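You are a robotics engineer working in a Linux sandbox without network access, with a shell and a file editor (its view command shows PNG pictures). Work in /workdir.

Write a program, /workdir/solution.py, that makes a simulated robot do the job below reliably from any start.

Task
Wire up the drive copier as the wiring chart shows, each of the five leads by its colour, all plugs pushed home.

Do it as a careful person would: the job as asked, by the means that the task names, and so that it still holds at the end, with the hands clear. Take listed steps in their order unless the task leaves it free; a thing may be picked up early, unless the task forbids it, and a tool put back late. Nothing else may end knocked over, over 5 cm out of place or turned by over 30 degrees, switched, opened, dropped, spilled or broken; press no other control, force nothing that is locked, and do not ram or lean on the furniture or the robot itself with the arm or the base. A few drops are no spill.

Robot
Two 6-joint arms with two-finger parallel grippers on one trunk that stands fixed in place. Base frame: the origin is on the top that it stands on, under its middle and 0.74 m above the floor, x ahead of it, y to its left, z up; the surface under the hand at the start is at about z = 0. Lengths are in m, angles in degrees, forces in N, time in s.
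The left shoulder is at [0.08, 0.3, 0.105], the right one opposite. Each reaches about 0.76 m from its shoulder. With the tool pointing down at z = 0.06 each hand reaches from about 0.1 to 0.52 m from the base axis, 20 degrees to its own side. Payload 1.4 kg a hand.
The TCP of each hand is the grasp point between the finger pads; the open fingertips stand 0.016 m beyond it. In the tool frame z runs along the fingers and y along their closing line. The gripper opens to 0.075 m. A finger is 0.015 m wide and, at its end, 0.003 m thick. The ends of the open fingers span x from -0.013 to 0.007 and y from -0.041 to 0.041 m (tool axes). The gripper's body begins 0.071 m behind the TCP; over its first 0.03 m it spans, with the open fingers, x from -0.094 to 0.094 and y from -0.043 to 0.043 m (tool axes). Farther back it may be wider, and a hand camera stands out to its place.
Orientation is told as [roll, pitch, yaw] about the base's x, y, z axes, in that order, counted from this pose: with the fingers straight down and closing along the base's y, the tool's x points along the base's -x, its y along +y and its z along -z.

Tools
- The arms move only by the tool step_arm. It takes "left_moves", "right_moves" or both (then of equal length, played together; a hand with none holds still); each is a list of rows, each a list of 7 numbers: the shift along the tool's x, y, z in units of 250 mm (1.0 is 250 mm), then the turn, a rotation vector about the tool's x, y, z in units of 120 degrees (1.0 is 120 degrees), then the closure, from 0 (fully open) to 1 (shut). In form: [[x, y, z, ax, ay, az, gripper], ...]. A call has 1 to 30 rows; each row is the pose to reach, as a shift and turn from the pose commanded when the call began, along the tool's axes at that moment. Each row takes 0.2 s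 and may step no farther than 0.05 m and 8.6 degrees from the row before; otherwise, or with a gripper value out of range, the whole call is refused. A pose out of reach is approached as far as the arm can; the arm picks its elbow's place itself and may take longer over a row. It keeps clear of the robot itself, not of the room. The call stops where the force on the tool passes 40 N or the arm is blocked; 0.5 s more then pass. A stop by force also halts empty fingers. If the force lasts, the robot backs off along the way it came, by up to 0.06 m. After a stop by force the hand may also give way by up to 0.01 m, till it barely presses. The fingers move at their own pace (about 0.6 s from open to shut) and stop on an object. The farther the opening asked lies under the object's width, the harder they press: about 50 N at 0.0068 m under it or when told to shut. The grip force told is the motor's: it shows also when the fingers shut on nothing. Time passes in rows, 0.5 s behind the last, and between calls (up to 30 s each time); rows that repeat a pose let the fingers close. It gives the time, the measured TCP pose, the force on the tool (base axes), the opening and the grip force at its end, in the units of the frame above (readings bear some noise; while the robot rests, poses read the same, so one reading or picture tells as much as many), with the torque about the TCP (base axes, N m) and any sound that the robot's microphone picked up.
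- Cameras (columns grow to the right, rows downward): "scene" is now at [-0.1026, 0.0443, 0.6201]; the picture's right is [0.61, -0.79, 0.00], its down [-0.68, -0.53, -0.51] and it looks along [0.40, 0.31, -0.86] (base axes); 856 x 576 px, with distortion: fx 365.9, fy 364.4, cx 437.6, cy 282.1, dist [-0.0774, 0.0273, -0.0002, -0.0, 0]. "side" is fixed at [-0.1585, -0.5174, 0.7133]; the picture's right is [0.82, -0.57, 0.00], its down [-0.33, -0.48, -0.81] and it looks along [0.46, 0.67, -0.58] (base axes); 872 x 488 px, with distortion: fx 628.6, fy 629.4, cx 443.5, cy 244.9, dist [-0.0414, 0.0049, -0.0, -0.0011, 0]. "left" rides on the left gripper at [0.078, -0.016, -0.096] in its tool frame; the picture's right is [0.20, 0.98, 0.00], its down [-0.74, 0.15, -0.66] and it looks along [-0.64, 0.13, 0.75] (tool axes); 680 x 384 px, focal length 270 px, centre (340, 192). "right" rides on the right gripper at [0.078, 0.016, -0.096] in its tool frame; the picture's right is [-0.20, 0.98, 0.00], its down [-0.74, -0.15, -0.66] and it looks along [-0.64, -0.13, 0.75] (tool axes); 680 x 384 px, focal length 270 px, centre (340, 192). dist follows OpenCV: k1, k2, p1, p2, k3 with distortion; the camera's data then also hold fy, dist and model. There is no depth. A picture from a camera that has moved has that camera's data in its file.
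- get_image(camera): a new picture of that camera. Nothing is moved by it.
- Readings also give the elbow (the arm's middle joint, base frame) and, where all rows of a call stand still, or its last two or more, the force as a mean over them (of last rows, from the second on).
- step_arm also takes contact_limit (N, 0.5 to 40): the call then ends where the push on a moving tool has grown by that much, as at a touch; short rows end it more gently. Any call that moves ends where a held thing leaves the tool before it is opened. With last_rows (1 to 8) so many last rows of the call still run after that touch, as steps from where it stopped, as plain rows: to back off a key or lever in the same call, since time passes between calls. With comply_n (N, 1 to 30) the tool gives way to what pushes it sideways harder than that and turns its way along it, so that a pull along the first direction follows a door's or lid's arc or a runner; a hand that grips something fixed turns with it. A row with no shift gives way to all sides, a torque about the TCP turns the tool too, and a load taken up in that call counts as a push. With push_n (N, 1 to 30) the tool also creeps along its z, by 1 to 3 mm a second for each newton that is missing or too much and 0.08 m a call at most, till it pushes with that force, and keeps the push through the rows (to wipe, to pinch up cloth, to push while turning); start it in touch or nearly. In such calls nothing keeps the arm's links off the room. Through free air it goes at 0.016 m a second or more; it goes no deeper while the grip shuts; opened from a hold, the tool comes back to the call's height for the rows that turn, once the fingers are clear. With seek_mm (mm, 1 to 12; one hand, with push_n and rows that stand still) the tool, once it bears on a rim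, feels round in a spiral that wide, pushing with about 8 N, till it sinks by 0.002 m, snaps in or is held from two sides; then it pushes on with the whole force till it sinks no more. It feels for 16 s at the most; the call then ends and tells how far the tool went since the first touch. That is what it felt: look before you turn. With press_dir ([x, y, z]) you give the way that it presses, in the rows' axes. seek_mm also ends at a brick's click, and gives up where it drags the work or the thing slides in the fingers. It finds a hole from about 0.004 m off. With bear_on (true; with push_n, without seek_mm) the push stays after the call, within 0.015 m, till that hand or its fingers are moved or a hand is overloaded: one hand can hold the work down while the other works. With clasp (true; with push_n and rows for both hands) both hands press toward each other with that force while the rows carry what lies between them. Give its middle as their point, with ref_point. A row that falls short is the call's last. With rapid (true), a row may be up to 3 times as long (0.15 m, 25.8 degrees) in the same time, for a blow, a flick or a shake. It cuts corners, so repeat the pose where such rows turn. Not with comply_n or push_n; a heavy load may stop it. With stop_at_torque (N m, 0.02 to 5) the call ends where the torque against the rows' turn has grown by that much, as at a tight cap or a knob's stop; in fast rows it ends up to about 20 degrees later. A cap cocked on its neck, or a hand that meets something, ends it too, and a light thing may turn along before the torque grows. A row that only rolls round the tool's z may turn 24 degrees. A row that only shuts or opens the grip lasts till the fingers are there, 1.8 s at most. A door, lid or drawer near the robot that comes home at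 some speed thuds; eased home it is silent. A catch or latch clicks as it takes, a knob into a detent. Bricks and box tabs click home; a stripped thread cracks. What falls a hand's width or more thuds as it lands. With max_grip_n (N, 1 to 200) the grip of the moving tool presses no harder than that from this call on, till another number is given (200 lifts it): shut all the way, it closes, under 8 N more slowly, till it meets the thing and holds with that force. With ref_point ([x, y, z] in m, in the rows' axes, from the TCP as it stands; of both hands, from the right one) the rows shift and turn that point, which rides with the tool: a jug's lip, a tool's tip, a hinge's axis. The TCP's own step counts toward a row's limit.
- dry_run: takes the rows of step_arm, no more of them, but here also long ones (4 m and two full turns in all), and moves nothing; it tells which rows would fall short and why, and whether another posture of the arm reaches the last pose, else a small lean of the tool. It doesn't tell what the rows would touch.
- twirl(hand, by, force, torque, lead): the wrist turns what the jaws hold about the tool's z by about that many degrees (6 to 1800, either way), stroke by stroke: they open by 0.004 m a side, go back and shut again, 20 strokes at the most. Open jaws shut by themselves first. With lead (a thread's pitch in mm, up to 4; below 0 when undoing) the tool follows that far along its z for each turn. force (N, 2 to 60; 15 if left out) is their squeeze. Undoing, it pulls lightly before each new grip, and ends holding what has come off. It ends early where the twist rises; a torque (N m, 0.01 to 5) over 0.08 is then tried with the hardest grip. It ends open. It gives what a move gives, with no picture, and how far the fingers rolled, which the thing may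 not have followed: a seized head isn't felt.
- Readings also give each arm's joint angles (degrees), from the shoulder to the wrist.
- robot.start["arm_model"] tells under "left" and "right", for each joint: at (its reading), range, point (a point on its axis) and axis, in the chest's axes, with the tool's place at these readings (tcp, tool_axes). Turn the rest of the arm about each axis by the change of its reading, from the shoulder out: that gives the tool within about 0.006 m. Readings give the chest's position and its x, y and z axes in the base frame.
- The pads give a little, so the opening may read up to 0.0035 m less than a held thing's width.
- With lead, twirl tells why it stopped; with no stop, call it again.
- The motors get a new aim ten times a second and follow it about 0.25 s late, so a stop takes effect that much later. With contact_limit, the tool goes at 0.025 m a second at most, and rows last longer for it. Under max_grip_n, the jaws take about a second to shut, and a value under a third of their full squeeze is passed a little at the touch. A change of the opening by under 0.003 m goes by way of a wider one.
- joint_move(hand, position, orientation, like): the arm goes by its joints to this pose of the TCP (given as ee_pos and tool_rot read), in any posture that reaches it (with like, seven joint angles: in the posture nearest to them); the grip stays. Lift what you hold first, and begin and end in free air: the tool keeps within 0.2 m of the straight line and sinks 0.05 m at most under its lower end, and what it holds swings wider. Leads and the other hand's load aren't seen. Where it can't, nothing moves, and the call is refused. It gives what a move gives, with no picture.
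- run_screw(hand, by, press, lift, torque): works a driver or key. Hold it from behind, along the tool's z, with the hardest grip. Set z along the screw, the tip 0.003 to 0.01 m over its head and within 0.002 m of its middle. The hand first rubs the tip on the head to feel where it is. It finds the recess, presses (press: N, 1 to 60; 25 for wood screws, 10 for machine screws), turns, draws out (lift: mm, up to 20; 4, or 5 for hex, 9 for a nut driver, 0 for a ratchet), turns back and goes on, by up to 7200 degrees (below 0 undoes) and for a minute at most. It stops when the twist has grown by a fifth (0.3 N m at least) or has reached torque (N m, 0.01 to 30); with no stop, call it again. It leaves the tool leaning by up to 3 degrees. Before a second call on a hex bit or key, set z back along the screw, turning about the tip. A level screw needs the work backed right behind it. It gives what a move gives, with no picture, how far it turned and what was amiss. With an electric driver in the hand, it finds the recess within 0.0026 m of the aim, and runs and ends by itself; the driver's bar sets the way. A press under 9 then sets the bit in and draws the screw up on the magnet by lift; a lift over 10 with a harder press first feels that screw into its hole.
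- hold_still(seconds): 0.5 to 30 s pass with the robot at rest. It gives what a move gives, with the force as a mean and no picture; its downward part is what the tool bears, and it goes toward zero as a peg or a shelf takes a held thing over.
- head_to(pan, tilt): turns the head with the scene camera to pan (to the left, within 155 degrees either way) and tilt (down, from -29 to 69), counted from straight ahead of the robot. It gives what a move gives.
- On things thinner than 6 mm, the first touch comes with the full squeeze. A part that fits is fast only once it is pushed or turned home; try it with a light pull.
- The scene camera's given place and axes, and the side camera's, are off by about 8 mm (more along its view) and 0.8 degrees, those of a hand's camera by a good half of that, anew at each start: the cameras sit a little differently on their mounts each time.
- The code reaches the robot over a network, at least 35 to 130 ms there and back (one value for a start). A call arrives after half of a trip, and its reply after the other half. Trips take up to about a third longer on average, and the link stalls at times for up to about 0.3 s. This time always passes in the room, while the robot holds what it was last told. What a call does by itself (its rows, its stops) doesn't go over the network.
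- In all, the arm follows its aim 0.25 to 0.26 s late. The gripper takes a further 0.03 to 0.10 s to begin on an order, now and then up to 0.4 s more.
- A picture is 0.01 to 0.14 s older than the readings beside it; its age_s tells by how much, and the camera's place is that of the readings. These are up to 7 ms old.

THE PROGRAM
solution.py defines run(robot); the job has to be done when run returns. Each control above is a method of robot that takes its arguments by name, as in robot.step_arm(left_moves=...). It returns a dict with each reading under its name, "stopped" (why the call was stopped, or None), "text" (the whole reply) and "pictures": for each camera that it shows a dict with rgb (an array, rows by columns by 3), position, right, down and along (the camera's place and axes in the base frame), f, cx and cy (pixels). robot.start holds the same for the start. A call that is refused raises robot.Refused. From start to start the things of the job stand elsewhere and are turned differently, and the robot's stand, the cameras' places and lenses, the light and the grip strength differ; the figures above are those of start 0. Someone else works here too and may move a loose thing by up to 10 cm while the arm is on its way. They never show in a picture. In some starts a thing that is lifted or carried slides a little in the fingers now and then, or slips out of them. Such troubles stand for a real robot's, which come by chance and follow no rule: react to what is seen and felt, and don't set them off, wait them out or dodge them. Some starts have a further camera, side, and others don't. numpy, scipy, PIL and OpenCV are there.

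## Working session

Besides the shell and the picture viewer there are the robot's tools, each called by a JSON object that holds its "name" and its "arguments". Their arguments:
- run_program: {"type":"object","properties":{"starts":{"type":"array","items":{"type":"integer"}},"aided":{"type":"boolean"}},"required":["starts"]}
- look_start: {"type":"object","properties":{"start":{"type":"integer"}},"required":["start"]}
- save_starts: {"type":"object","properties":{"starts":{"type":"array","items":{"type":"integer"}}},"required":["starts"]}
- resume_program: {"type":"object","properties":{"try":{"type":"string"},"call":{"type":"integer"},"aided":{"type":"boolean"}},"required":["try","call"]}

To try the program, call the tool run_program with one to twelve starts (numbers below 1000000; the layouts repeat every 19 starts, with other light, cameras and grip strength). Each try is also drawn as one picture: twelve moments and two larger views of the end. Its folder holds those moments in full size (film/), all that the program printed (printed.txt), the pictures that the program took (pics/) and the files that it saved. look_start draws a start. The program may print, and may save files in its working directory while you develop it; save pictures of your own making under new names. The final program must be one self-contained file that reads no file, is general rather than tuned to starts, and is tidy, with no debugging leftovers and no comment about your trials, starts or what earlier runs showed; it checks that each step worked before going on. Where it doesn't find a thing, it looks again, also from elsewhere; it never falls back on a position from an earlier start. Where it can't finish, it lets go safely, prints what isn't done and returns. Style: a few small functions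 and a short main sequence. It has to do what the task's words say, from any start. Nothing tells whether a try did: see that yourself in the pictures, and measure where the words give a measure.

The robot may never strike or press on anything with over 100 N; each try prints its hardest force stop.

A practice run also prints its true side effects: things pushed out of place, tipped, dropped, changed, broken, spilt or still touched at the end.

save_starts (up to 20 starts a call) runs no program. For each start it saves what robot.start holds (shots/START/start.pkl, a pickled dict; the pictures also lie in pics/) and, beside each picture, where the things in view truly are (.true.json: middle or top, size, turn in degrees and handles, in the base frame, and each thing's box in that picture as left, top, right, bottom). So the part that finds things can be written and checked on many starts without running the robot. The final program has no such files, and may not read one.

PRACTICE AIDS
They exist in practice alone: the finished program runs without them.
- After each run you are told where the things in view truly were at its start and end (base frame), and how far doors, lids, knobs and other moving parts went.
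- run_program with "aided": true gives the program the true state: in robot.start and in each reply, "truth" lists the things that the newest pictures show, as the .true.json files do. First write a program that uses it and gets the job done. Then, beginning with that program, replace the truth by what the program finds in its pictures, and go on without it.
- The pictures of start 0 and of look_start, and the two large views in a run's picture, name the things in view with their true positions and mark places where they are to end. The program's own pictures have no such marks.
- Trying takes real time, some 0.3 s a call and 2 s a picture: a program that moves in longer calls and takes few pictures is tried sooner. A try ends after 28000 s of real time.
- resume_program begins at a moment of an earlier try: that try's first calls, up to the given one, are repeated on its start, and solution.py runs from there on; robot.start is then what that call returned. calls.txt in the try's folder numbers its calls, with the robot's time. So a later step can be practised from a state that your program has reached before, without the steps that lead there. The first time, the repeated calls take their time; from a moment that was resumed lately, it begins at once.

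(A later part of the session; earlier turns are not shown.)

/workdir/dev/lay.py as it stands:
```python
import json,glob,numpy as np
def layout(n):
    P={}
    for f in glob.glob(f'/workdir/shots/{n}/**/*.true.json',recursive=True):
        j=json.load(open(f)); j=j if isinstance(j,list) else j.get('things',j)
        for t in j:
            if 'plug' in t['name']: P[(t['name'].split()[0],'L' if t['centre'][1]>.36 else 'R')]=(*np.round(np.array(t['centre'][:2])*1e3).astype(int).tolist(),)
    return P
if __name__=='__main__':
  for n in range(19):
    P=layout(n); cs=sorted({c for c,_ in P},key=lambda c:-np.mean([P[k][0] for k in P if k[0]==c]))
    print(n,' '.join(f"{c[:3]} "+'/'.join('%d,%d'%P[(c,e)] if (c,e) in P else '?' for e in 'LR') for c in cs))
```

```bash
cd /workdir && cat src/g_insert.py src/z_main.py
```

```text
# ---------------------------------------------------------------- plugging in

STANDOFF = 13 * MM


def tip_of(colour):
    body, nose = SHAPE[colour][:, 0]
    return pose([body / 2 + nose, 0, 0])


def entry(arm, sockets, index):
    """A socket's mouth, tilted as far as the wrist needs to keep off the wall."""
    mouths = [sockets.mouth(index) @ pose(yaw=tilt / 2, roll=tilt) for tilt in np.arange(0, 5.1, 0.5)]
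    return next((mouth for mouth in mouths if past_wall(arm, sockets, mouth @ pose([-0.042, 0, 0])) < -MM), mouths[-1])


def sight_hold(arm, sockets, colour, views, spread):
    """The plug's pose in the hand, as these views show it."""
    if views[-1].opening < SHAPE[colour][0, 1] - 4 * MM:
        raise Trouble("the plug has slipped out")
    matches = [Match(view, colour, sockets.mat, held=True) for view in views]
    seen = best_pose(lambda poses: np.mean([match.fine(poses) for match in matches], 0), arm.held, spread, pull=0.004)
    D.log("held" if len(views) == 1 else "hold", difference(arm.held, seen), D.tr(colour))  #D
    return seen


def sight_tip(arm, sockets, colour):
    """The pose of the held plug's tip, counted from the hand's pose as it reads."""
    view = sockets.locate(arm.look())
    return inv(arm.hand) @ view.hand @ sight_hold(arm, sockets, colour, [view], [1.5, 0.3, 1, 0, 1.5, 0]) @ tip_of(colour)


def present(arm, sockets, index):
    """Bring the held plug before its socket, and see how it lies in the fingers, against the mat and the box."""
    colour, mouth = CHART[index], entry(arm, sockets, index)
    stations = (sockets.mouth(max(index, 1)) @ pose([-0.1, 0, 0.025], pitch=25),
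                mouth @ pose([-2 * STANDOFF, 0, 0]) @ inv(arm.held @ tip_of(colour)))
    views = [look_from(arm, sockets, hand) for hand in stations]
    D.state(arm=arm, sockets=sockets, held=arm.held, index=index)  #D
    arm.held = sight_hold(arm, sockets, colour, views, [3, 0.3, 2, 0, 8, 0])
    if not -8 < angles(arm.held)[1] < 12 or arm.held[0, 3] < -MM:
        raise Trouble("the plug has slid in the fingers")
    return mouth


def push(arm, mouth, tip, depth, force):
    """Push the held plug into a socket, and ease off again."""
    arm.press(mouth @ pose([depth, 0, 0]) @ inv(tip), mouth[:3, 3], mouth[:3, 0],
              [*np.linspace(8, force, 5), force, force / 2, 3, 1])


def try_socket(arm, sockets, colour, mouth, tip):
    """Press the tip lightly on a socket's mouth and, if it goes in, push until the plug snaps home."""
    arm.snapped = False
    arm.press(mouth @ pose([MM, 0, 0]) @ inv(tip), mouth[:3, 3], mouth[:3, 0], [2, 5, 8, 11])
    for force in (18, 25):
        seen = difference(mouth, arm.hand @ sight_tip(arm, sockets, colour))
        D.log("pressed", difference(mouth, arm.hand @ tip)[:3], "seen", seen)  #D
        if arm.snapped or seen[0] - norm(seen[1:3]) < (-1.5 if force < 20 else 2):
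            break
        push(arm, mouth, tip, SHAPE[colour][1, 0], force)
        D.log("pushed", force, arm.snapped, difference(mouth, arm.hand @ tip)[:3])  #D
        if arm.snapped:
            break
    return arm.snapped


def plug_in(arm, sockets, index):
    colour, mouth = CHART[index], present(arm, sockets, index)
    aim = np.zeros(3)
    for height in (0, 0, 1.3, -1.3, 0, 2.5, -2.5):
        tip = sight_tip(arm, sockets, colour)
        tip[:3, :3] = motion(0.7 * difference(np.eye(4), tip))[:3, :3]
        target = raised(mouth, height * MM)
        for _ in range(5):
            back, front = (target @ pose(aim - [gap, 0, 0]) @ inv(tip) for gap in (STANDOFF, 0))
            arm.move(back, front, stride=6)
            miss = difference(target, arm.hand @ tip)[:3]
            aim = np.clip(aim - 0.5 * miss * [0, MM, MM], -4 * MM, 4 * MM)
            D.log("approach", miss, aim * 1e3)  #D
            if not 1.5 < norm(miss[1:]) < 10:
                break
        if norm(miss[1:]) > 4:
            raise Trouble("something holds the hand back")
        if try_socket(arm, sockets, colour, target, tip):
            release(arm)
            return
        arm.move(back, stride=12)
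    raise Trouble("the plug does not go into its socket")


def sight_plug(arm, sockets, index):
    """The pose of the plug in a socket, or None if there is none."""
    colour, arm.opening = CHART[index], 2 * MM
    above = sockets.mouth(max(index, 1)) @ pose([-0.035, 0, 0.05], pitch=15)
    match = Match(look_from(arm, sockets, above), colour, sockets.mat)
    start = sockets.mouth(index) @ pose([-SHAPE[colour][0, 0] / 2 - 2 * MM, 0, 0])
    plug = best_pose(match.rough, start, [3, 0.3, 0.3, 20 if SHAPE[colour] is POWER else 2, 2, 1.5], pull=0.004)
    plug = best_pose(match.fine, plug, [1.5, 0.2, 0.2, 3, 1, 1], pull=0.004)
    edges, core, _, _ = match.terms(plug[None])
    D.log("inspect", index, difference(start, plug) - [2, 0, 0, 0, 0, 0], edges, core)  #D
    return plug if edges > 0.42 and core > 0.8 else None


def make_fast(arm, sockets, index):
    """Look at a socket, and push its plug home if it stands out. Tells whether the plug is home."""
    colour, mouth = CHART[index], entry(arm, sockets, index)
    (length, width, height), (depth, _, _) = SHAPE[colour]
    for pushes_left in (2, 1, 0):
        plug = sight_plug(arm, sockets, index)
        if plug is None:
            return False
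        middle = (inv(mouth) @ plug)[0, 3]
        if middle + length / 2 > -2.3 * MM:
            return True
        if pushes_left:
            D.log("NOTE push again", index)  #D
            hand = mouth @ pose([middle - GRIP_BACK, 0, GRIP_HEIGHT - MM - height / 2])
            arm.opening = width + 9 * MM
            travel(arm, sockets, raised(hand, 0.03))
            grasp(arm, colour, hand, mouth @ pose([middle, 0, 0]))
            push(arm, mouth, arm.held @ tip_of(colour), depth, 22)
            release(arm)
    return False


# ---------------------------------------------------------------- the job

def survey(arm, sockets):
    """For each socket, where the plug for it lies: of a lead's two plugs, the left one goes into the left socket."""
    seen = {colour: [] for colour in SHAPE}
    for lookout in LOOKOUTS[:4]:
        view = look_from(arm, sockets, lookout)
        for colour, places in seen.items():
            places += [plug[:3, 3] for plug in loose_plugs(view, colour, sockets)]
    places = []
    for index, colour in enumerate(CHART):
        side = apply(sockets.row, [LANE, 0 if index == CHART.index(colour) else HOLES[-1, 1], 0])
        places.append(min([place for place in seen[colour] if norm(place - side) < 0.25], default=side, key=lambda place: norm(place - side)))
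    return np.array(places)


def leads_in_order(sockets, places):
    """Each lead's sockets. The leads on the left come first, and on either side those that lie nearest to the boxes."""
    x = apply(inv(sockets.row), places)[:, 0]
    leads = [[index for index, each in enumerate(CHART) if each == colour] for colour in SHAPE]
    return sorted(leads, key=lambda ends: (SOCKET_SPACING[ends[0]] > SOCKET_SPACING[-1] / 2, -x[ends].mean()))


def ends_in_order(sockets, places, left, right):
    """The left end first, unless that would drag the right one and the left one has room to give way."""
    drags = norm(places[right] - sockets.mouth(left)[:3, 3]) > 0.42
    return [right, left] if drags and apply(inv(sockets.row), places[left])[1] < -0.03 else [left, right]


def let_go(arm, sockets, colour):
    """After a mishap, lay down what the hand holds and lift it clear."""
    with suppress(Trouble):
        if arm.held is not None and arm.reply["left_opening"] > 3 * MM:
            arm.move(arm.hand @ pose([-STANDOFF, 0, 0] if arm.hand[2, 3] > 0.012 else [0, 0, 0.01]), stride=7)
            set_down(arm, sockets, colour)
    with suppress(Trouble):
        if arm.held is not None or arm.hand[2, 3] < HOVER - 0.02:
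            release(arm)


def is_home(arm, sockets, index):
    try:
        return make_fast(arm, sockets, index)
    except Trouble as trouble:
        D.log("TROUBLE", trouble)  #D
        let_go(arm, sockets, CHART[index])
        return False


def handle(arm, sockets, index, place, *steps):
    """Take the plug for a socket from near a place, and do these steps with it. Tries again after a mishap."""
    colour = CHART[index]
    for _ in range(5):
        D.log("=========", index, colour, arm.lag, arm.sag)  #D
        D.state(arm=arm, sockets=sockets, index=index, place=place)  #D
        try:
            take(arm, sockets, colour, find_plug(arm, sockets, colour, place))
            for step in steps:
                step(arm, sockets, index)
            return
        except Trouble as trouble:
            D.log("TROUBLE", trouble)  #D
            carried = arm.held is not None
            let_go(arm, sockets, colour)
            place = arm.hand[:3, 3] if carried else place
            if is_home(arm, sockets, index) or "in sight" in str(trouble):
                return


def wire_up(arm, sockets, places):
    """Plug in all leads. Those on the right are first drawn to their side, so that no loop hooks into a far one."""
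    *left_leads, (near_left, near_right), (far_left, far_right) = leads_in_order(sockets, places)
    handle(arm, sockets, far_right, places[far_right], lay_aside)
    for left, right in left_leads:
        for index in ends_in_order(sockets, places, left, right):
            handle(arm, sockets, index, places[index], plug_in)
    handle(arm, sockets, near_right, places[near_right], draw_out, plug_in)
    places[[near_left, far_left, far_right]] = apply(sockets.row, [[-0.08, -0.28, 0], [-0.15, -0.25, 0], [-0.18, -0.6, 0]])
    for index in (near_left, far_left, far_right):
        handle(arm, sockets, index, places[index], plug_in)


def run(robot):
    arm = Arm(robot)
    undone = range(len(CHART))
    try:
        prepare(arm)
        sockets = Sockets(arm)
        places = survey(arm, sockets)
        wire_up(arm, sockets, places)
        for mends_left in (1, 0):
            undone = [index for index in range(len(CHART)) if not is_home(arm, sockets, index)]
            if not undone or not mends_left:
                break
            for index in undone:
                handle(arm, sockets, index, places[index], plug_in)
        travel(arm, sockets, sockets.row @ pose([LANE - 0.03, -0.3, 0.12], 0, 25))
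    except (Trouble, robot.Refused) as trouble:
        print(f"Stopped: {trouble}")
    for index in undone:
        print(f"Not done: the {CHART[index]} plug is not home in socket {index + 1} from the left.")
```

```bash
cd /workdir && cat src/c_calib.py src/d_plugs.py
```

```text
# ---------------------------------------------------------------- calibration

def edge_points(view, edges, camera, count):
    """Pixels along 3D edges, and the edges' normals in the picture."""
    share = np.linspace(0.15, 0.85, count)[:, None]
    pixels = view.project(edges[:, :1] * (1 - share) + edges[:, 1:] * share, camera)
    along = pixels[:, -1] - pixels[:, 0]
    normals = along[:, ::-1] * [1, -1] / np.maximum(norm(along, axis=1, keepdims=True), 1e-9)
    return pixels.reshape(-1, 2), normals.repeat(count, 0)


def values_at(image, pixels):
    return ndimage.map_coordinates(image, [pixels[..., 1], pixels[..., 0]], order=1, mode="nearest")


def steepest_rise(image, pixels, normals, reach):
    """Where the image rises most along each normal, and by how much."""
    steps = np.arange(-reach - 1, reach + 1.1, 0.25)
    profile = values_at(image, pixels[:, None] + normals[:, None] * steps[:, None])
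    rise = ndimage.gaussian_filter1d(profile[:, 8:] - profile[:, :-8], 1.5, mode="nearest")
    return pixels + normals * steps[4 + rise.argmax(1), None], rise.max(1)


def fit_mount(views):
    """How the camera sits on the hand, from the outline of the dark fingers."""
    view = views[0]
    image = ndimage.gaussian_filter(np.mean([each.rgb.max(2) for each in views], 0), 0.6)
    finger = FINGER_EDGES + [0, view.opening / 2, 0]
    edges = apply(inv(TOOL_TO_HAND), np.r_[finger, finger[:, ::-1] * [1, -1, 1]])

    def outline(change):
        return edge_points(view, edges, view.mount @ motion(change), 10)

    def contrast(change):
        pixels, normals = outline(change)
        return np.minimum(values_at(image, pixels + 3 * normals) - values_at(image, pixels - 3 * normals), 20).sum()

    shifts = product(np.arange(-13.5, 14, 1.5), range(-12, 13, 2), range(-21, 22, 3), [0], [0], [0])
    change = np.array(max(shifts, key=contrast), float)
    for reach in (4, 2, 1.5):
        pixels, normals = outline(change)
        found, _ = steepest_rise(image, pixels, normals, reach)
        change = least_squares(lambda x: np.r_[tame(((outline(x)[0] - found) * normals).sum(1) / 0.4),
                                               x[:3] / 5, x[3:] / 0.25], change).x
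    D.log("mount", change)  #D
    return view.mount @ motion(change)


# ---------------------------------------------------------------- the sockets

# The row's frame lies on the table under the first socket, with x into the boxes.
HOLES = np.c_[0 * SOCKET_SPACING, -SOCKET_SPACING, 0 * SOCKET_SPACING + SOCKET_HEIGHT]
CELL = 0.5 * MM
FRONTS = np.dstack(np.broadcast_arrays(0, np.arange(0.05, -0.5, -CELL), np.arange(0.065, -0.01, -CELL)[:, None]))
HOLE_CELLS = np.int32(((FRONTS[0, 0] - HOLES)[:, :0:-1] / CELL).round())


def flatten(view, row):
    """The boxes' fronts as seen head-on, and where they are in sight."""
    colours, seen = view.sample(apply(row, FRONTS))
    return np.float32(colours.mean(2) + colours.max(2)) / 2, seen


def summit(scores):
    """The row and column of the highest score, to a fraction of a cell."""
    row, column = np.unravel_index(scores[1:-1, 1:-1].argmax(), np.subtract(scores.shape, 2)) + np.ones(2, int)
    lines = scores[row - 1:row + 2, column], scores[row, column - 1:column + 2]
    return np.add([row, column], [np.clip((c - a) / max(4 * b - 2 * a - 2 * c, 1e-6), -1, 1) for a, b, c in lines])


def around(cell, rows, columns):
    return np.s_[cell[0] - rows:cell[0] + rows + 1, cell[1] - columns:cell[1] + columns + 1]


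def front_points(cells):
    return FRONTS[0, 0] - np.c_[np.zeros(len(cells)), np.reshape(cells, (-1, 2))[:, ::-1]] * CELL


def hole_scores(image, seen, colour):
    """How much each place looks like the dark hole for this colour's plug."""
    z, y = np.mgrid[-14:15, -19:20] * CELL
    _, width, height = SHAPE[colour][1] + MM
    hole = np.hypot(y, z) <= width / 2 if SHAPE[colour] is POWER else (abs(y) <= width / 2) & (abs(z) <= height / 2)
    scores = cv2.matchTemplate(image, ndimage.gaussian_filter(1 - np.float32(hole), 1), cv2.TM_CCOEFF_NORMED)
    return np.pad(scores, ((14, 14), (19, 19))).clip(0) * ndimage.minimum_filter(seen, hole.shape)


def sight_holes(view, row):
    """The holes' pixels near where the row is expected, and how well each one matches."""
    image, seen = flatten(view, row)
    scores = [hole_scores(image, seen, colour) for colour in CHART]
    pattern = sum(ndimage.maximum_filter(each[around(cell, 50, 50)], 9) ** 3 for each, cell in zip(scores, HOLE_CELLS))
    cells = HOLE_CELLS + np.int32(summit(ndimage.gaussian_filter(pattern, 2))) - 50
    windows = [each[around(cell, 10, 10)] for each, cell in zip(scores, cells)]
    cells = cells + np.array([summit(window) for window in windows]) - 10
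    return view.project(apply(row, front_points(cells))), np.array([window.max() for window in windows])


def dark_spots(view):
    """How much each pixel looks like the middle of a small dark spot."""
    shade = np.log(view.rgb.max(2) + 10.0)
    yy, xy, xx = (ndimage.gaussian_filter(shade, 2, order) for order in ((2, 0), (1, 1), (0, 2)))
    return np.sqrt((xx * yy - xy ** 2).clip(0)) * (xx > 0) * view.unhidden()


def find_row(view):
    """Look for dark spots that are spaced like the sockets. Gives the row's frame as this view has it, or None."""
    spots = dark_spots(view)
    nearby = ndimage.gaussian_filter(np.sqrt(ndimage.maximum_filter(spots, 5)), 1)
    peaks = np.argwhere(spots == ndimage.maximum_filter(spots, 7))
    eye = view.camera[:3, 3]
    places = view.on_level(peaks[np.argsort(-spots[tuple(peaks.T)])[:120], ::-1], SOCKET_HEIGHT) - eye
    places = places[norm(places, axis=1) < 0.7]
    guesses = []
    for (left, right), slant in product(((1, 8), (2, 7), (3, 9), (0, 5), (2, 8)), np.arange(0.85, 1.16, 0.03)):
        span = (places[None] * slant - places[:, None]) / (SOCKET_SPACING[right] - SOCKET_SPACING[left])
        scale = norm(span, axis=2)
        pairs = np.nonzero((abs(scale - 1.05) < 0.3) & (span[..., 1] < -0.5))
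        holes = places[pairs[0], None] + span[pairs][:, None] * (SOCKET_SPACING - SOCKET_SPACING[left])[:, None]
        guesses.append(eye + holes / scale[pairs][:, None, None])
    guesses = np.vstack(guesses)
    for holes in guesses[np.argsort(-values_at(nearby, view.project(guesses)).sum(1))[:20]]:
        x, y, z = (holes[0] - holes[-1]) / SOCKET_SPACING[-1]
        row = pose(holes[0], np.degrees(np.arctan2(-x, y)), roll=np.degrees(np.arcsin(z))) @ pose(-HOLES[0])
        if np.sum(sight_holes(view, row)[1] > 0.7) >= 8:
            return row
    return None


JOINT_DOUBT = np.array([0.01, 0.7, 0.7, 3, 1.5, 2])  # how far off the joints may read, in degrees
JOINT_SLACK = np.array([0.07, 0.07, 0.07, 0.15, 0.15, 0.15])  # and how much that changes between poses
HAND_DOUBT = np.array([0.8, 0.6, 0.8, 0.25, 0.25, 0.25])


def calibrate(arm, row, sightings):
    """Fit the arm's corrections to the holes as seen in several views. Gives the row's frame."""
    def correct(x):
        arm.offsets, arm.to_hand = x[:6] * JOINT_DOUBT, TOOL_TO_HAND @ motion(x[6:12] * HAND_DOUBT)
        arm.base = pose([0, 0, x[12] * 5 * MM])
        for (view, _, _), slack in zip(sightings, x[16:].reshape(-1, 6)):
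            view.hand = arm.hand_at(view.joints + slack * JOINT_SLACK)
        return pose([*row[:2, 3] + x[13:15] / 10, 0], heading(row) + x[15] * 20)

    def residuals(x):
        holes = apply(correct(x), HOLES)
        misses = np.vstack([(view.project(holes) - pixels)[scores > 0.75] for view, pixels, scores in sightings])
        return np.r_[x, 4 * misses.ravel() / (1 + 4 * misses.ravel() ** 2) ** 0.25]

    fit = least_squares(residuals, np.zeros(16 + 6 * len(sightings)), ftol=1e-4)
    D.log("calib", len(sightings), arm.offsets, fit.x[6:12] * HAND_DOUBT, arm.base[2, 3] * 1e3, row[:2, 3] * 1e3, heading(row), "slack", fit.x[16:].std(), "px", fit.fun[len(fit.x):].std() / 4)  #D
    return correct(fit.x)


class Sockets:
    """The row of sockets: where it is, and what the boxes' fronts look like."""

    def __init__(self, arm):
        self.row, sightings = self.search(arm), []
        stations = [(-0.1, -0.27, 0.13, 10, 0), (-0.04, -0.44, 0.09, 20, 0), (-0.04, -0.36, 0.08, -10, 0),
                    (-0.07, -0.33, 0.05, 0, 30), (-0.04, -0.2, 0.08, 10, 0), (-0.04, -0.04, 0.08, -15, 0),
                    (-0.07, -0.08, 0.05, 0, 30), (-0.09, -0.14, 0.05, 45, 0), (-0.09, -0.3, 0.05, -40, 0)]
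        for station in [None] + stations:
            if station:
                arm.move(self.row @ pose(station[:3], *station[3:]))
            view = arm.look()
            sightings.append((view, *sight_holes(view, self.row)))
            if len(sightings) in (1, 2, 3, 5, len(stations) + 1):
                self.row = calibrate(arm, self.row, sightings)
        images, weights = np.swapaxes([flatten(view, self.row) for view, _, _ in sightings], 0, 1)
        weights = ndimage.gaussian_filter(ndimage.minimum_filter(weights, (1, 13, 13)), (0, 2, 2))
        weights /= [norm(apply(self.row, FRONTS) - view.camera[:3, 3], axis=2) ** 4 for view, _, _ in sightings]
        self.fronts = np.float32(np.average(images, 0, weights + 1e-9))
        lettering = np.zeros(self.fronts.shape, np.uint8)
        lettering[20:100, 60:-60] = 1
        corners = cv2.goodFeaturesToTrack(np.log(self.fronts + 10), 70, 0.03, 14, mask=lettering, blockSize=13)
        self.landmarks = np.int32(corners[:, 0, ::-1])
        colours, seen = sightings[0][0].sample(apply(self.row, TABLE))
        self.mat = np.median(tints(colours[seen]), 0)

    @staticmethod
    def search(arm):
        for position, yaw in product([(0.28, 0.4, 0.12), (0.24, 0.34, 0.13), (0.24, 0.46, 0.13)], (0, -20, 20)):
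            arm.move(pose(position, yaw))
            row = find_row(arm.look())
            if row is not None:
                return row
        raise Trouble("the sockets are not in sight")

    def mouth(self, index):
        return self.row @ pose(HOLES[index])

    def locate(self, view):
        """Correct a view's pose by the holes and labels that it shows. Gives the view."""
        image, seen = flatten(view, self.row)
        cells, shifts = [], []
        for cell in self.landmarks:
            if seen[around(cell, 9, 12)].all():
                scores = cv2.matchTemplate(image[around(cell, 19, 22)], self.fronts[around(cell, 9, 12)], cv2.TM_CCOEFF_NORMED)
                if scores.max() > 0.8:
                    cells.append(cell)
                    shifts.append(summit(scores) - 10)
        if len(cells) >= 4:
            points = apply(self.row, front_points(cells))
            pixels = view.project(apply(self.row, front_points(np.add(cells, shifts))))
            fit = least_squares(lambda x: np.r_[x[:3] / 0.8, x[3:] / 0.25, 2 * tame(
                (view.project(points, view.hand @ motion(x) @ view.mount) - pixels).ravel() / 0.5)], np.zeros(6))
            view.hand = view.hand @ motion(fit.x)
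            D.log("locate", len(cells), fit.x, np.median(abs(fit.fun[6:])) / 4)  #D
        return view


def prepare(arm):
    """Find how the camera sits on the hand, then close the fingers for a freer view."""
    arm.move(pose([0.24, 0.43, 0.12], 30, 30))
    arm.restart(pose([0.22, 0.45, 0.12], 40, 30))
    views = [arm.look()]
    for position, yaw in (((0.22, 0.4, 0.1), 10), ((0.22, 0.33, 0.1), -20)):
        arm.move(pose(position, yaw, 30))
        views.append(arm.look())
    arm.mount, arm.opening = fit_mount(views), 2 * MM


# ---------------------------------------------------------------- seeing the plugs

# Each colour's palest and deepest tint: log red/green and log blue/green, less the mat's.
TINTS = {"red": ((0.75, -0.03), (1.6, -0.15)), "yellow": ((0.38, -0.55), (0.5, -1.9)),
         "green": ((0.02, -0.15), (-0.75, -0.55)), "blue": ((0.1, 0.28), (-0.45, 0.68)),
         "black": ((0.22, 0), (0.3, 0)), "mat": ((-0.06, 0), (0.05, 0))}
TABLE = np.dstack(np.broadcast_arrays(np.arange(-0.38, -0.012, 0.002), np.arange(-0.7, 0.07, 0.002)[:, None], 0))
# The edges of a cube: the two faces that meet in each, and points along it.
EDGE_FACES = np.array([np.insert(signs, axis, 0) for axis in range(3) for signs in product((-1, 1), repeat=2)])
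EDGE_POINTS = (EDGE_FACES[:, None] + (EDGE_FACES == 0)[:, None] * np.linspace(-0.72, 0.72, 7)[:, None]) / 2
CORE_POINTS = np.array(list(product((-0.35, 0, 0.35), (-0.3, 0.3), (-0.3, 0.3))))
RING = np.array([[np.cos(angle), np.sin(angle), 0] for angle in np.radians(range(0, 360, 10))])
TAIL_POINTS = np.outer(np.arange(-20, -36, -3), [MM, 0, 0])


def tints(rgb):
    shade = np.log(rgb + np.float32(8))
    return shade[..., ::2] - shade[..., 1:2]


def colour_map(view, colour, mat):
    """How much each pixel looks like a lead of this colour, from 0 to 1."""
    rgb = cv2.GaussianBlur(np.float32(view.rgb), (0, 0), 0.7)
    tint, (pale, deep) = tints(rgb) - mat, np.float32(TINTS[colour])
    nearest = pale + ((tint - pale) @ (deep - pale) / norm(deep - pale) ** 2).clip(0, 1)[..., None] * (deep - pale)
    likeness = 1.5 - norm(tint - nearest, axis=2) / (0.05 + 0.25 * norm(nearest, axis=2))
    if colour == "black":
        shade = np.log(rgb.max(2) + 8)
        likeness = np.minimum(likeness, cv2.morphologyEx(shade, cv2.MORPH_BLACKHAT, np.ones((61, 61))) / 0.35)
    return np.float32(likeness.clip(0, 1))


def motions(vectors):
    frames = np.tile(np.eye(4), (len(vectors), 1, 1))
    frames[:, :3, :3], frames[:, :3, 3] = Rotation.from_rotvec(vectors[:, 3:], degrees=True).as_matrix(), vectors[:, :3] * MM
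    return frames


def best_pose(rate, start, spread, pull=0.0, rounds=14):
    """The pose that is rated best, searched within about spread (mm, degrees) of start and pulled toward it."""
    chance = np.random.default_rng(0)
    free = np.flatnonzero(spread)
    axes = np.diag(spread)[free]
    mean, covariance = np.zeros(len(free)), np.eye(len(free))
    for count in [900] + [250] * rounds:
        trials = chance.multivariate_normal(mean, covariance, count)
        best = trials[np.argsort(pull * (trials ** 2).sum(1) - rate(start @ motions(trials @ axes)))[:25]]
        mean, covariance = best.mean(0), 0.25 * covariance + 0.85 * np.cov(best.T)
    return start @ motion(best[:5].mean(0) @ axes)


class Match:
    """Rates poses of a plug by how well its body fits a view. A held plug's poses are in the hand's frame."""

    def __init__(self, view, colour, mat, held=False):
        self.view, self.size = view, SHAPE[colour][0] - 0.6 * MM
        self.camera = view.mount if held else view.camera
        self.rgb = cv2.GaussianBlur(np.float32(view.rgb), (0, 0), 0.6)
        self.likeness = colour_map(view, colour, mat) * (1 if held else view.unhidden())
        self.in_sight = ~(held & (EDGE_FACES[:, 1] < 0) & (EDGE_FACES[:, 0] >= 0))

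    def pixels(self, poses, points):
        placed = points.reshape(-1, 3) @ poses[:, :3, :3].swapaxes(1, 2) + poses[:, None, :3, 3]
        return np.float32(self.view.project(placed, self.camera)).reshape(-1, *points.shape[:-1], 2)

    @staticmethod
    def read(image, pixels):
        values = cv2.remap(image, pixels.reshape(len(pixels), -1, 2), None, cv2.INTER_LINEAR)
        return values.reshape(pixels.shape[:-1] + image.shape[2:])

    def terms(self, poses):
        """From 0 to 1: how sharp the edges are, and the lead's colour inside the body, around it and behind it."""
        edges, core = self.pixels(poses, EDGE_POINTS * self.size), self.pixels(poses, CORE_POINTS * self.size)
        normals = (edges[:, :, -1] - edges[:, :, 0])[..., ::-1] * np.float32([1, -1])
        lengths = norm(normals, axis=2) + 1e-6
        outward = np.sign((normals * (edges[:, :, 3] - core.mean(1, keepdims=True))).sum(2))
        normals = (normals * (outward / lengths)[..., None])[:, :, None]
        eye = np.einsum("nij,ni->nj", poses[:, :3, :3], self.camera[:3, 3] - poses[:, :3, 3])
        faces_seen = (EDGE_FACES * eye[:, None] > self.size / 2).sum(2) * self.in_sight
        step = norm(self.read(self.rgb, edges + 0.8 * normals) - self.read(self.rgb, edges - 0.8 * normals), axis=3)
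        return (np.average((step / (step + 15)).mean(2), 1, lengths * np.choose(faces_seen, [1e-6, 1, 0.5])),
                self.read(self.likeness, core).mean(1),
                np.average(self.read(self.likeness, edges + 2.5 * normals).mean(2), 1, lengths * (faces_seen == 1) + 1e-6),
                self.read(self.likeness, self.pixels(poses, TAIL_POINTS)).mean(1))

    def rough(self, poses):
        return np.dot([1, 1, -1, 0.5], self.terms(poses))

    def fine(self, poses):
        return np.dot([1, 0.3, -0.3, 0], self.terms(poses))


def spot_plugs(view, colour, sockets):
    """The plugs of this colour that a view shows lying on the table, as (score, pose)."""
    match = Match(view, colour, sockets.mat)
    places = apply(sockets.row, TABLE + [0, 0, SHAPE[colour][0, 2] / 2])
    bulk = ndimage.gaussian_filter(match.read(match.likeness, np.float32(view.project(places))), 2.5)
    bulk *= norm(places - view.camera[:3, 3], axis=2) < 2.3 * view.camera[2, 3]
    peaks = np.nonzero((bulk == ndimage.maximum_filter(bulk, 15)) & (bulk > 0.45))
    ground = colour_map(view, "mat", sockets.mat) - match.likeness
    found = []
    for place in places[peaks][np.argsort(-bulk[peaks])[:12]]:
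        if match.read(ground, match.pixels(pose(place)[None], RING * 28 * MM)).mean() < 0.15:
            continue
        plugs = np.array([best_pose(match.rough, pose(place, yaw), [4, 4, 0, 0, 0, 30], rounds=4) for yaw in (0, 90, 180, 270)])
        plug = best_pose(match.rough, plugs[match.rough(plugs).argmax()], [9, 1.5, 0, 0, 0, 6], rounds=4)
        plug = best_pose(match.fine, plug, [1.5, 1, 0, 0, 0, 4], rounds=5)[None]
        if match.read(view.unhidden(1), match.pixels(plug, EDGE_POINTS * match.size * 1.2)).mean() > 0.97:
            found.append((match.rough(plug)[0] + match.read(ground, match.pixels(plug, RING * 24 * MM)).mean() / 2, plug[0]))
            D.terms.append(np.ravel(match.terms(plug)))  #D
    return found
```

```bash
cd /workdir && cat dev/dbg.py dev/sum.py dev/build.py dev/ed.py dev/lg.sh dev/mv.py dev/t.py; ls dev runs | head -150
```

```text
"""development-only logging"""
import pickle, numpy as np, os, time, sys
np.set_printoptions(precision=2,suppress=True,linewidth=220)
terms=[]; robot=None; nview=0; calls=0; now=0; out=None; truth=None
def log(*a):
    a=[round(float(x),4) if isinstance(x,(float,np.floating)) else x for x in a]
    if out: print(f'[{now:.0f}s c{calls} v{nview-1}]',*a,file=out,flush=True)
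    elif not os.environ.get('QUIET'): print(*a)
def view(v):
    global nview
    v.n=nview
    if out: os.makedirs('v',exist_ok=True); pickle.dump(dict(v.__dict__,truth=truth),open(f'v/{nview}.pkl','wb'))
    nview+=1
def sent(a):
    c=a.invert(a.command,a.joints)
    pickle.dump(dict(call=calls,cmd=c,q=a.joints,F=a.reply['left_contact_force'],M=a.reply['left_moment'],command=a.command,tool=a.tool,opening=a.reply['left_opening']),open('sent.pkl','ab'))
def sents(run):
    f=open(run+'/sent.pkl','rb'); o=[]
    while True:
        try: o.append(pickle.load(f))
        except EOFError: return o
def pack(o):
    if isinstance(o,list): return [pack(x) for x in o]
    if isinstance(o,dict): return {k:pack(x) for k,x in o.items()}
    if hasattr(o,'__dict__'): return ('OBJ',type(o).__name__,pack({k:v for k,v in o.__dict__.items() if k!='robot'}))
    return o
def unpack(o,g):
    if isinstance(o,list): return [unpack(x,g) for x in o]
    if isinstance(o,dict): return {k:unpack(x,g) for k,x in o.items()}
    if isinstance(o,tuple) and len(o)==3 and isinstance(o[0],str) and o[0]=='OBJ':
        x=object.__new__(g[o[1]]); x.__dict__.update(unpack(o[2],g)); return x
    return o
def state(**k):
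    if out: pickle.dump(pack(k),open(f'state{calls}.pkl','wb')); log('STATE',calls)
def load(path,g): return unpack(pickle.load(open(path,'rb')),g)
def shot(name,cam='scene'):
    import cv2
    cv2.imwrite(f'{name}.png',robot.get_image(camera=cam)['pictures'][cam]['rgb'][...,::-1])
def true(colour):
    return [t for t in truth or [] if t['name'].startswith(colour) and 'plug' in t['name']]
def tr(colour): return ' '.join('(%.0f,%.0f,%.0f|%d,%d,h%.0f)'%(*(np.array(t['centre'])*1e3),t['yaw'],t['tilt'],np.diff(t['foot_top_z'])[0]*1e3) for t in true(colour))
class Proxy:
    def __init__(s,r):
        global robot,out,truth
        s.r=r; s.start=r.start; s.Refused=r.Refused; robot=s; out=open('log.txt','w'); s.f=open('replies.txt','w'); truth=r.start.get('truth')
    def __getattr__(s,n):
        def call(**k):
            global calls,now,truth
            try: r=getattr(s.r,n)(**k)
            except s.Refused as e: log('REFUSED',n,e); raise
            calls+=1; now=r.get('time',now); truth=r.get('truth',truth); track(r)
            if n!='get_image':
                extra=[l for l in r['text'].split('\n') if not l.startswith(('time','left_','right_','chest','head pan','left joints allow','right joints allow','stops so far'))]
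                print(calls,now,n,{a:(b if 'moves' not in a else len(b)) for a,b in k.items()},*[r.get('left_'+x) for x in ('ee_pos','tool_rot','contact_force','opening','grip_force','joint angles')],extra,file=s.f,flush=True)
                if extra and n!='dry_run': log('!!',extra)
            return r
        return call

YS=[.620,.582,.526,.490,.436,.398,.360,.322,.253,.172]; CH="blue black black red red blue green yellow green yellow".split(); last={}
def track(r):
    for c in set(CH):
        ps=[t for t in r.get('truth') or [] if t['name'].startswith(c) and 'plug' in t['name']]
        for i in [i for i in range(10) if CH[i]==c]:
            m=[t for t in ps if abs(t['centre'][1]-YS[i])<.006 and t['centre'][0]>.37 and t['centre'][2]>.018]
            if m: last[i]=round(m[0]['centre'][0]*1e3)-(388 if c=='yellow' else 385)
            elif len(ps)==2: last[i]='out'
    open('final.txt','w').write(str([last.get(i) for i in range(10)]))
import sys,glob,re
N=int(sys.argv[2]) if len(sys.argv)>2 else 8
for run in sorted(glob.glob(f'/workdir/runs/{sys.argv[1]}'),key=lambda s:(s.split('_start')[0],int(s.split('start')[-1]))):
    o=''; notes=[]; lasthp=None
    for l in open(run+'/log.txt'):
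        m=re.match(r'\[(\d+)s c(\d+) v(-?\d+)\] (\S+) ?(.*)',l)
        if not m: continue
        t,c,v,k,r=m.groups()
        if k.startswith('===='): o+=' |'+r.split()[0]+':'; cur=r.split()[0]; first=True
        elif k=='approach': o+='a'
        elif k=='pressed': o+='p'
        elif k=='pushed': o+='H' if 'True' in r else 'h'
        elif k=='gripped': o+='G'
        elif k=='set': o+='D'
        elif k=='TROUBLE': o+='!'; notes.append(f'   {cur} c{c} v{v} {r[:90]}')
        elif k=='!!':
            items=[x.replace('left hand out of reach, approached as far as the arm can: ','')[:75] for x in eval(r) if x!='heard: snap' and 'was blocked' not in x]
            hp=[x for x in items if x.startswith('hardest press')]
            items=[x for x in items if not x.startswith('hardest press') or x!=lasthp]
            if hp: lasthp=hp[0]
            if items: notes.append(f'   c{c} v{v} {str(items)[:120]}')
        elif k in('REFUSED','NOTE'): notes.append(f'   c{c} v{v} {k} {r[:130]}')
    print(run.split('/')[-1],f'{t}s c{c}',o,open(run+'/final.txt').read().replace(' ','') if glob.glob(run+'/final.txt') else ''); print(*notes[:N],sep='\n') if notes[:N] else 0
    if len(notes)>N: print('   ...',len(notes)-N,'more')
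    pr=open(run+'/printed.txt').read().strip()
    if pr: print('   >>',pr[-200:])
import glob,sys,re
src=''.join(open(f).read() for f in sorted(glob.glob('/workdir/src/[a-z]_*.py')))
head="import sys; sys.path.insert(0,'/workdir/dev'); import dbg as D\n"
open('/workdir/dev/sol.py','w').write(head+src)
mode=sys.argv[1] if len(sys.argv)>1 else 'dev'
if mode=='release':
    out=''.join(l for l in src.splitlines(True) if not l.rstrip().endswith('#D'))
else:
    out=head+src+(open(mode).read() if mode!='dev' else '')+"\n_run=run\ndef run(robot):\n    _run(D.Proxy(robot))\n"
open('/workdir/solution.py','w').write(out)
def sub(f,a,b):
    f='/workdir/src/'+f; s=open(f).read(); assert s.count(a)==1,(f,a,s.count(a)); open(f,'w').write(s.replace(a,b))
def rep(f,a,b,new):
    f='/workdir/src/'+f; s=open(f).read(); i=s.index(a); j=s.index(b,i) if b else len(s); open(f,'w').write(s[:i]+new+s[j:])
#!/bin/bash
# lg.sh run c0 c1 [exclude]
awk -v a=$2 -v b=$3 '{c=substr($2,2)+0; if(c>=a&&c<=b)print}' /workdir/runs/$1/log.txt | grep -v -E "${4:-locate|STATE}" | sed -E 's/^\[[0-9]+s /[/; s/ +/ /g' | cut -c1-170
from t import *
# mv.py cols half run:view ...
cols=int(sys.argv[1]); h=int(sys.argv[2]); ims=[]
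for a in sys.argv[3:]:
    run,n=a.split(':'); v=V(run.replace('_','_start'),int(n)); im=up(v.rgb)
    if h:
        c=np.int32([679,383]-v.project([[0,0,0]],v.mount)[0])
        im=cv2.resize(im[max(c[1]-h*3//4,0):c[1]+h*3//4,c[0]-h:c[0]+h],(320,240),interpolation=cv2.INTER_CUBIC); im=np.uint8((im/255.)**.7*255)
    elif cols>2: im=cv2.resize(im,(453,256),interpolation=cv2.INTER_AREA)
    ims.append(im)
show(ims,cols,None,sys.argv[3:])
import sys,pickle,glob,os,time; sys.path.insert(0,'/workdir/dev')
from sol import *
import sol
from mont import montage
def rd(run):
    return run if os.path.isdir(run) else sorted(glob.glob(f'/workdir/runs/{run}'))[-1]
def V(run,n):
    v=object.__new__(View); v.__dict__.update(pickle.load(open(f'{rd(run)}/v/{n}.pkl','rb'))); return v
def VS(run): return [V(run,n) for n in range(len(glob.glob(f'{rd(run)}/v/*.pkl')))]
def ST(run,k=0): return D.load(sorted(glob.glob(f'{rd(run)}/state*.pkl'),key=lambda s:int(s.split('state')[-1][:-4]))[k],vars(sol))
def up(rgb): return np.ascontiguousarray(rgb[::-1,::-1,::-1])
def show(ims,cols=3,size=None,labels=None,name='a'): cv2.imwrite(f'/workdir/view/{name}.png',montage(ims,cols,size,labels))
class FakeRobot:
    def __init__(s,n): s.start=pickle.load(open(f'/workdir/shots/{n}/start.pkl','rb'))
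def TP(v,row):
    W=row@inv(pose([.400,.620,0])); out=[]
    for t in v.truth or []:
        if 'plug' in t['name']:
            c=t['name'].split()[0]; out.append((c,W@pose(t['centre'],t['yaw']+90,90-t['tilt'])@pose([-(SHAPE[c][1,0]-.009)*.6,0,0])))
    return out
BGR=dict(blue=(255,0,0),green=(0,160,0),red=(0,0,255),yellow=(0,200,220),black=(0,0,0),mat=(220,220,0),nose=(200,0,200))
def SK(run):
    s=ST(run)['sockets']
    if not hasattr(s,'mat'):
        c,seen=V(run,4).sample(apply(s.row,TABLE)); s.mat=np.median(tints(c[seen]),0)
    if not hasattr(s,'landmarks'):
        m=np.zeros(s.fronts.shape,np.uint8); m[20:100,60:-60]=1
        s.landmarks=np.int32(cv2.goodFeaturesToTrack(np.log(s.fronts+10),70,.03,14,mask=m,blockSize=13)[:,0,::-1])
    return s
def draw(v,P,colour,cam=None,h=45,size=(300,225),others=()):
    c=np.int32(v.project(P[None,:3,3],cam)[0].round()); k=size[0]/(2*h)
    M=np.array([[-k,0,size[0]/2+k*c[0]],[0,-k,size[1]/2+k*c[1]]])
    im=cv2.warpAffine(v.rgb[...,::-1].copy(),M,size,flags=cv2.INTER_CUBIC); im=np.uint8((im/255.)**.7*255)
    for Q,col in [(P,(255,0,255))]+[(o,(0,255,255)) for o in others]:
        eye=apply(inv(Q),(v.camera if cam is None else cam)[:3,3]); sz=SHAPE[colour][0]-.0004
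        for f,pts in zip(EDGE_FACES,EDGE_POINTS):
            if (f*eye>sz/2).any():
                for p in v.project(apply(Q,pts*sz),cam)@M[:,:2].T+M[:,2]: cv2.circle(im,tuple(np.int32((p*8).round())),6,col,-1,cv2.LINE_AA,3)
        p=v.project(apply(Q,[[sz[0]/2+SHAPE[colour][1,0],0,0]]),cam)@M[:,:2].T+M[:,2]; cv2.circle(im,tuple(np.int32(p[0].round())),3,col,1)
    return im
dev:
R.pkl
__pycache__
arm0.py
build.py
cal10.pkl
cal5.pkl
cal6.pkl
dbg.py
e1.py
e10.py
e11.py
e12.py
e13.py
e14.py
e15.py
e16.py
e17.py
e18.py
e19.py
e2.py
e20.py
e3.py
e4.py
e5.py
e6.py
e7.py
e8.py
e9.py
ed.py
fing.pkl
fing.py
fing2.pkl
fing2.py
fitarm.py
geo.py
lay.py
layouts.pkl
lg.sh
mont.py
mv.py
pts.py
rig.py
sfm.py
sj.py
sol.py
sum.py
sv.py
t.py
x.py
x1.py
x2.py
x_common.py
z.py

runs:
002_start0
003_start0
003_start5
003_start8
004_start0
004_start5
005_start6
006_start10
006_start5
006_start6
007_start6
008_start6
009_start6
010_start6
011_start6
012_start1
012_start12
012_start18
012_start2
012_start3
012_start7
013_start2
014_start2
015_start2
016_start2
017_start0
017_start11
017_start14
017_start17
017_start5
017_start8
018_start0
019_start19
019_start27
019_start30
019_start32
019_start33
019_start36
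020_start36
021_start36
022_start0
023_start30
023_start32
023_start33
023_start36
024_start15
024_start16
024_start22
024_start26
024_start4
024_start9
025_start15
025_start20
025_start21
025_start24
025_start4
```

```bash
cd /workdir/dev && python3 lay.py | cut -c1-230; cat e20.py; cat e19.py
```

```text
0 red 317,652/345,258 yel 312,542/343,147 gre 282,463/239,74 bla 235,624/176,235 blu 179,515/196,121
1 yel 333,592/336,196 red 294,646/290,251 gre 253,523/270,129 bla 237,632/148,248 blu 161,469/211,82
2 yel 359,546/313,155 red 306,623/346,232 gre 246,533/258,140 bla 172,630/228,239 blu 170,540/182,146
3 yel 339,520/317,125 red 317,622/286,229 gre 256,584/232,190 bla 185,649/210,255 blu 121,640/172,250
4 yel 316,559/353,168 red 360,638/301,260 gre 245,561/266,167 bla 193,636/160,243 blu 164,522/144,129
5 yel 327,551/362,159 red 363,613/301,247 gre 253,521/240,127 bla 203,642/219,248 blu 100,550/184,165
6 yel 349,529/329,134 red 329,651/279,260 gre 258,554/250,160 bla 233,626/222,232 blu 132,525/191,135
7 yel 322,633/339,237 red 291,631/317,238 gre 262,467/293,81 bla 249,651/218,257 blu 115,518/218,138
8 red 333,627/357,233 yel 313,498/343,103 gre 240,465/243,71 blu 271,638/158,261 bla 169,646/204,254
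9 yel 350,654/358,258 red 315,579/305,185 gre 335,482/251,100 bla 144,635/232,250 blu 187,539/156,146
10 yel 362,512/336,116 red 307,568/300,174 gre 250,494/279,101 bla 246,627/227,233 blu 185,531/171,137
11 yel 364,540/358,144 red 302,627/282,233 gre 270,467/195,82 bla 226,612/226,217 blu 177,523/121,133
12 yel 360,548/360,152 red 261,623/289,229 gre 250,518/227,125 bla 218,604/220,210 blu 178,608/170,214
13 yel 341,498/344,102 bla 338,620/311,227 red 289,553/305,160 gre 250,522/267,129 blu 204,637/168,245
14 yel 363,541/332,147 red 325,617/362,229 gre 240,512/246,118 bla 271,635/212,247 blu 180,540/116,152
15 yel 342,554/315,159 red 290,640/295,245 gre 255,474/239,81 bla 220,595/217,201 blu 131,490/183,100
16 red 365,510/339,116 yel 349,628/303,238 gre 256,556/287,164 bla 254,634/231,240 blu 192,511/182,117
17 yel 345,614/350,218 red 315,519/333,126 gre 243,562/224,169 bla 170,631/217,240 blu 211,462/134,76
18 yel 337,586/323,191 red 300,647/282,253 gre 270,551/277,157 bla 200,630/223,237 blu 187,568/167,175
from t import *
def plan_view(view,colour,S): return Match.read(colour_map(view,colour,S.mat)*view.unhidden(),np.float32(view.project(apply(S.row,TABLE))))
def gaps(lead):
    lines=[cv2.line(np.zeros((31,31),np.uint8),(15-k,0),(15+k,30),1) for k in range(-8,9)]
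    return np.max([cv2.morphologyEx(lead,cv2.MORPH_CLOSE,l) for l in lines],0)-lead
ims=[];L=[];done=set()
for run in sorted(glob.glob('/workdir/runs/0[12]*'),reverse=True):
    n=int(run.split('start')[1])%19
    if n in done or not os.path.exists(run+'/v/40.pkl') or run<'/workdir/runs/018': continue
    done.add(n); S=SK(run); C=list(SHAPE); over=np.zeros((5,5)); best=0;pic=0
    for k in range(14,18):
        v=V(run,k); near=norm(apply(S.row,TABLE)-v.camera[:3,3],axis=2)<.42
        maps=np.array([plan_view(v,c,S)*near for c in C],np.float32); g=np.array([gaps(m) for m in maps])
        over+=np.einsum('ayx,byx->ab',maps,g)*(1-np.eye(5))
        col,seen=v.sample(apply(S.row,TABLE)); w=seen/norm(apply(S.row,TABLE)-v.camera[:3,3],axis=2); pic=np.where((w>best)[...,None],col,pic); best=np.maximum(best,w)
    print(n,[(C[a][:3]+'>'+C[b][:3],round(over[a,b]),round(over[b,a])) for a in range(5) for b in range(5) if over[a,b]>max(3,over[b,a])])
    ims.append(np.uint8(pic).swapaxes(0,1)[::-1,::-1,::-1][:165,20:340].copy()); L.append(str(n))
show(ims,4,None,L)
from e18 import *
ims=[];L=[]
for c in cases[::2]:
    m=Match(c['v'],c['col'],c['mat'],held=True); s=v2(m,c['held']); d=difference(c['true'],s)
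    if abs(d[4])>5 or abs(d[0])>5:
        ims.append(draw(c['v'],s,c['col'],c['v'].mount,h=40,size=(320,280),others=[c['true']@pose([0,MM,-MM])])); L.append(f"{c['run']} x{d[0]:.0f} p{d[4]:.0f}")
print(len(ims)); show(ims[::max(1,len(ims)//12)][:12],4,None,L[::max(1,len(ims)//12)][:12])
```

```bash
cd /workdir && grep -h dry_run runs/02[45]*/replies.txt | grep -o "\['.*" | cut -c1-420 | sed -E 's/[0-9]+\.[0-9]+/N/g' | sort | uniq -c | sort -rn | head -12; dev/lg.sh 025_start24 0 2000 'locate|STATE|approach|held|pressed|pushed|spot|inspect| at ' | sed -n '1,70p'
```

```text
   2082 ['every row is in reach']
     53 ['left hand would fall short: row 1, 2, 3, 4 (row 1: joint 4 at its end (1 is at the shoulder); short by N m and N degrees; another posture of the arm reaches the last pose)']
     15 ['left hand would fall short: row 1, 2, 3, 4 (row 1: joint 4, 6 at its end (1 is at the shoulder); short by N m and N degrees; another posture of the arm reaches the last pose)']
     14 ['left hand would fall short: row 1, 2, 3, 4 (row 1: joint 6 at its end (1 is at the shoulder); short by N m and N degrees; another posture of the arm reaches the last pose)']
[c7 v2] mount [-2.19 -5.63 -1.17 -0.39 -0.14 0.34]
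[c10 v4] calib 1 [0. 0.28 0.38 3.01 0.23 0.13] [ 0. 0. -0.07 -0. 0.01 -0. ] -2.5534 [389.54 631.08] 2.0156 slack 0.0217 px 0.0849
[c12 v5] calib 2 [-0. 0.02 0.31 4.08 0.04 -0.78] [ 0.04 0.02 -0.04 0.03 0.02 0.01] -1.7703 [378.86 624.3 ] 1.5892 slack 0.1251 px 0.0642
[c14 v6] calib 3 [ 0. 0.27 0.07 4.21 0.46 -0.51] [-0. -0.06 -0.06 -0.09 0.03 -0.08] -1.2742 [378.23 620.64] 0.7743 slack 0.4243 px 0.089
[c18 v8] calib 5 [-0. 0.42 -0.16 4.38 -0.3 -1.76] [-0.09 0.05 0.39 -0.12 0.1 -0.11] -2.5098 [375.44 622.56] 1.2189 slack 0.4389 px 0.1006
[c28 v13] calib 10 [ 0. 0.62 0.24 4. -0.32 -1.86] [-0.25 0.36 0.97 -0.15 0.27 -0.07] -0.2891 [382.83 618.74] -0.2814 slack 0.5653 px 0.175
[c40 v17] ========= 8 green [0.35 0.42 0.56 0.43 0.4 0.35] [ 0.09 0.09 -0.1 0.01 0.04 0.1 ]
[c44 v18] grasp 0 0 0
[c49 v19] grasp 0 0 0
[c53 v19] gripped 1.2
[c62 v20] set down [208. -32. 6.] -90.3521 19.1515
[c67 v20] ========= 3 red [0.36 0.43 0.53 0.42 0.4 0.35] [ 0.12 0. -0.03 -0.09 0.03 0.15]
[c72 v21] grasp 0 -6 -20
[c77 v22] grasp 0 18 -20
[c80 v22] gripped 1.0
[c87 v23] set down [269.94 572.21 7. ] 49.9941 16.9525
[c93 v23] grasp 0 0 0
[c98 v24] grasp 0 0 0
[c103 v25] grasp 0 0 0
[c105 v25] gripped 1.1
[c113 v27] hold [-0.87 -0.02 1.74 0. 1.81 0. ] (347,490,28|-89,90,h12) (296,207,6|178,90,h12)
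[c118 v29] !! ['heard: snap']
[c120 v29] ========= 4 red [0.34 0.49 0.52 0.45 0.36 0.36] [ 0.09 -0.02 -0.04 -0.09 -0.03 0.16]
[c124 v30] grasp 0 0 0
[c129 v31] grasp 0 0 0
[c131 v31] gripped 1.3
[c139 v33] hold [ 0.08 -0.02 -0.56 0. -0.32 0. ] (385,489,26|-90,90,h12) (349,434,24|-90,91,h13)
[c144 v35] !! ['heard: snap']
[c146 v35] ========= 0 blue [0.35 0.48 0.53 0.48 0.35 0.38] [ 0.04 -0.04 -0.08 -0.04 -0.06 0.12]
[c199 v46] TROUBLE the plug is out of reach
[c202 v47] ========= 0 blue [0.35 0.48 0.53 0.48 0.35 0.38] [ 0.04 -0.04 -0.08 -0.04 -0.06 0.12]
[c255 v58] TROUBLE the plug is out of reach
[c258 v59] ========= 0 blue [0.35 0.48 0.53 0.48 0.35 0.38] [ 0.04 -0.04 -0.08 -0.04 -0.06 0.12]
[c311 v70] TROUBLE the plug is out of reach
[c314 v71] ========= 0 blue [0.35 0.48 0.53 0.48 0.35 0.38] [ 0.04 -0.04 -0.08 -0.04 -0.06 0.12]
[c367 v82] TROUBLE the plug is out of reach
[c370 v83] ========= 0 blue [0.35 0.48 0.53 0.48 0.35 0.38] [ 0.04 -0.04 -0.08 -0.04 -0.06 0.12]
[c423 v94] TROUBLE the plug is out of reach
[c426 v95] ========= 5 blue [0.35 0.48 0.53 0.48 0.35 0.38] [ 0.04 -0.04 -0.08 -0.04 -0.06 0.12]
[c442 v96] grasp 0 18 -10
[c449 v97] grasp 0 0 -10
[c451 v97] gripped 1.3
[c459 v99] hold [-0.42 -0.04 2.7 -0. 1.22 0. ] (87,586,5|2,90,h10) (351,396,28|-90,90,h10)
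[c465 v101] !! ['heard: snap']
[c467 v101] ========= 1 black [0.31 0.45 0.59 0.53 0.33 0.36] [-0. -0.07 -0.13 -0.01 -0.06 0.07]
[c471 v102] grasp 0 0 0
[c476 v103] grasp 0 0 0
[c481 v103] gripped 1.3
[c489 v105] hold [-4.09 -0.09 3.12 0. 0.5 0. ] (344,579,28|-90,91,h12) (219,247,6|-178,90,h12)
[c494 v107] !! ['heard: snap']
[c496 v107] ========= 2 black [0.31 0.48 0.61 0.56 0.36 0.37] [ 0. -0.14 -0.1 0.01 -0. 0.09]
[c500 v108] grasp 0 0 0
[c505 v109] grasp 0 0 0
[c507 v109] gripped 1.3
[c514 v111] hold [-1.6 0.19 0.87 0. -0.72 0. ] (385,581,25|-90,92,h13) (346,524,27|-90,91,h13)
[c519 v113] !! ['heard: snap']
[c521 v113] ========= 9 yellow [0.31 0.5 0.59 0.56 0.36 0.38] [ 0.01 -0.18 -0.06 0.03 0.01 0.1 ]
[c525 v114] grasp 0 0 0
[c530 v115] grasp 0 0 0
[c532 v115] gripped 1.1
[c541 v117] hold [ 2.76 -0.17 -1.35 -0. -0.39 -0. ] (329,375,7|-43,90,h15) (352,170,25|-90,91,h14)
[c546 v119] !! ['heard: snap']
[c548 v119] ========= 7 yellow [0.31 0.49 0.6 0.57 0.33 0.38] [ 0.06 -0.21 -0.07 -0. 0.01 0.08]
[c552 v120] grasp 0 0 0
[c557 v121] grasp 0 0 0
[c559 v121] gripped 1.6
[c567 v123] hold [-0.55 -0.24 0.65 -0. 1.42 0. ] (349,320,25|-90,92,h15) (388,171,26|-90,90,h14)
[c573 v125] !! ['heard: snap']
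[c575 v125] ========= 6 green [0.31 0.48 0.6 0.54 0.33 0.38] [ 0.06 -0.23 -0.18 0.1 0.02 0.07]
[c579 v126] grasp 0 0 0
```

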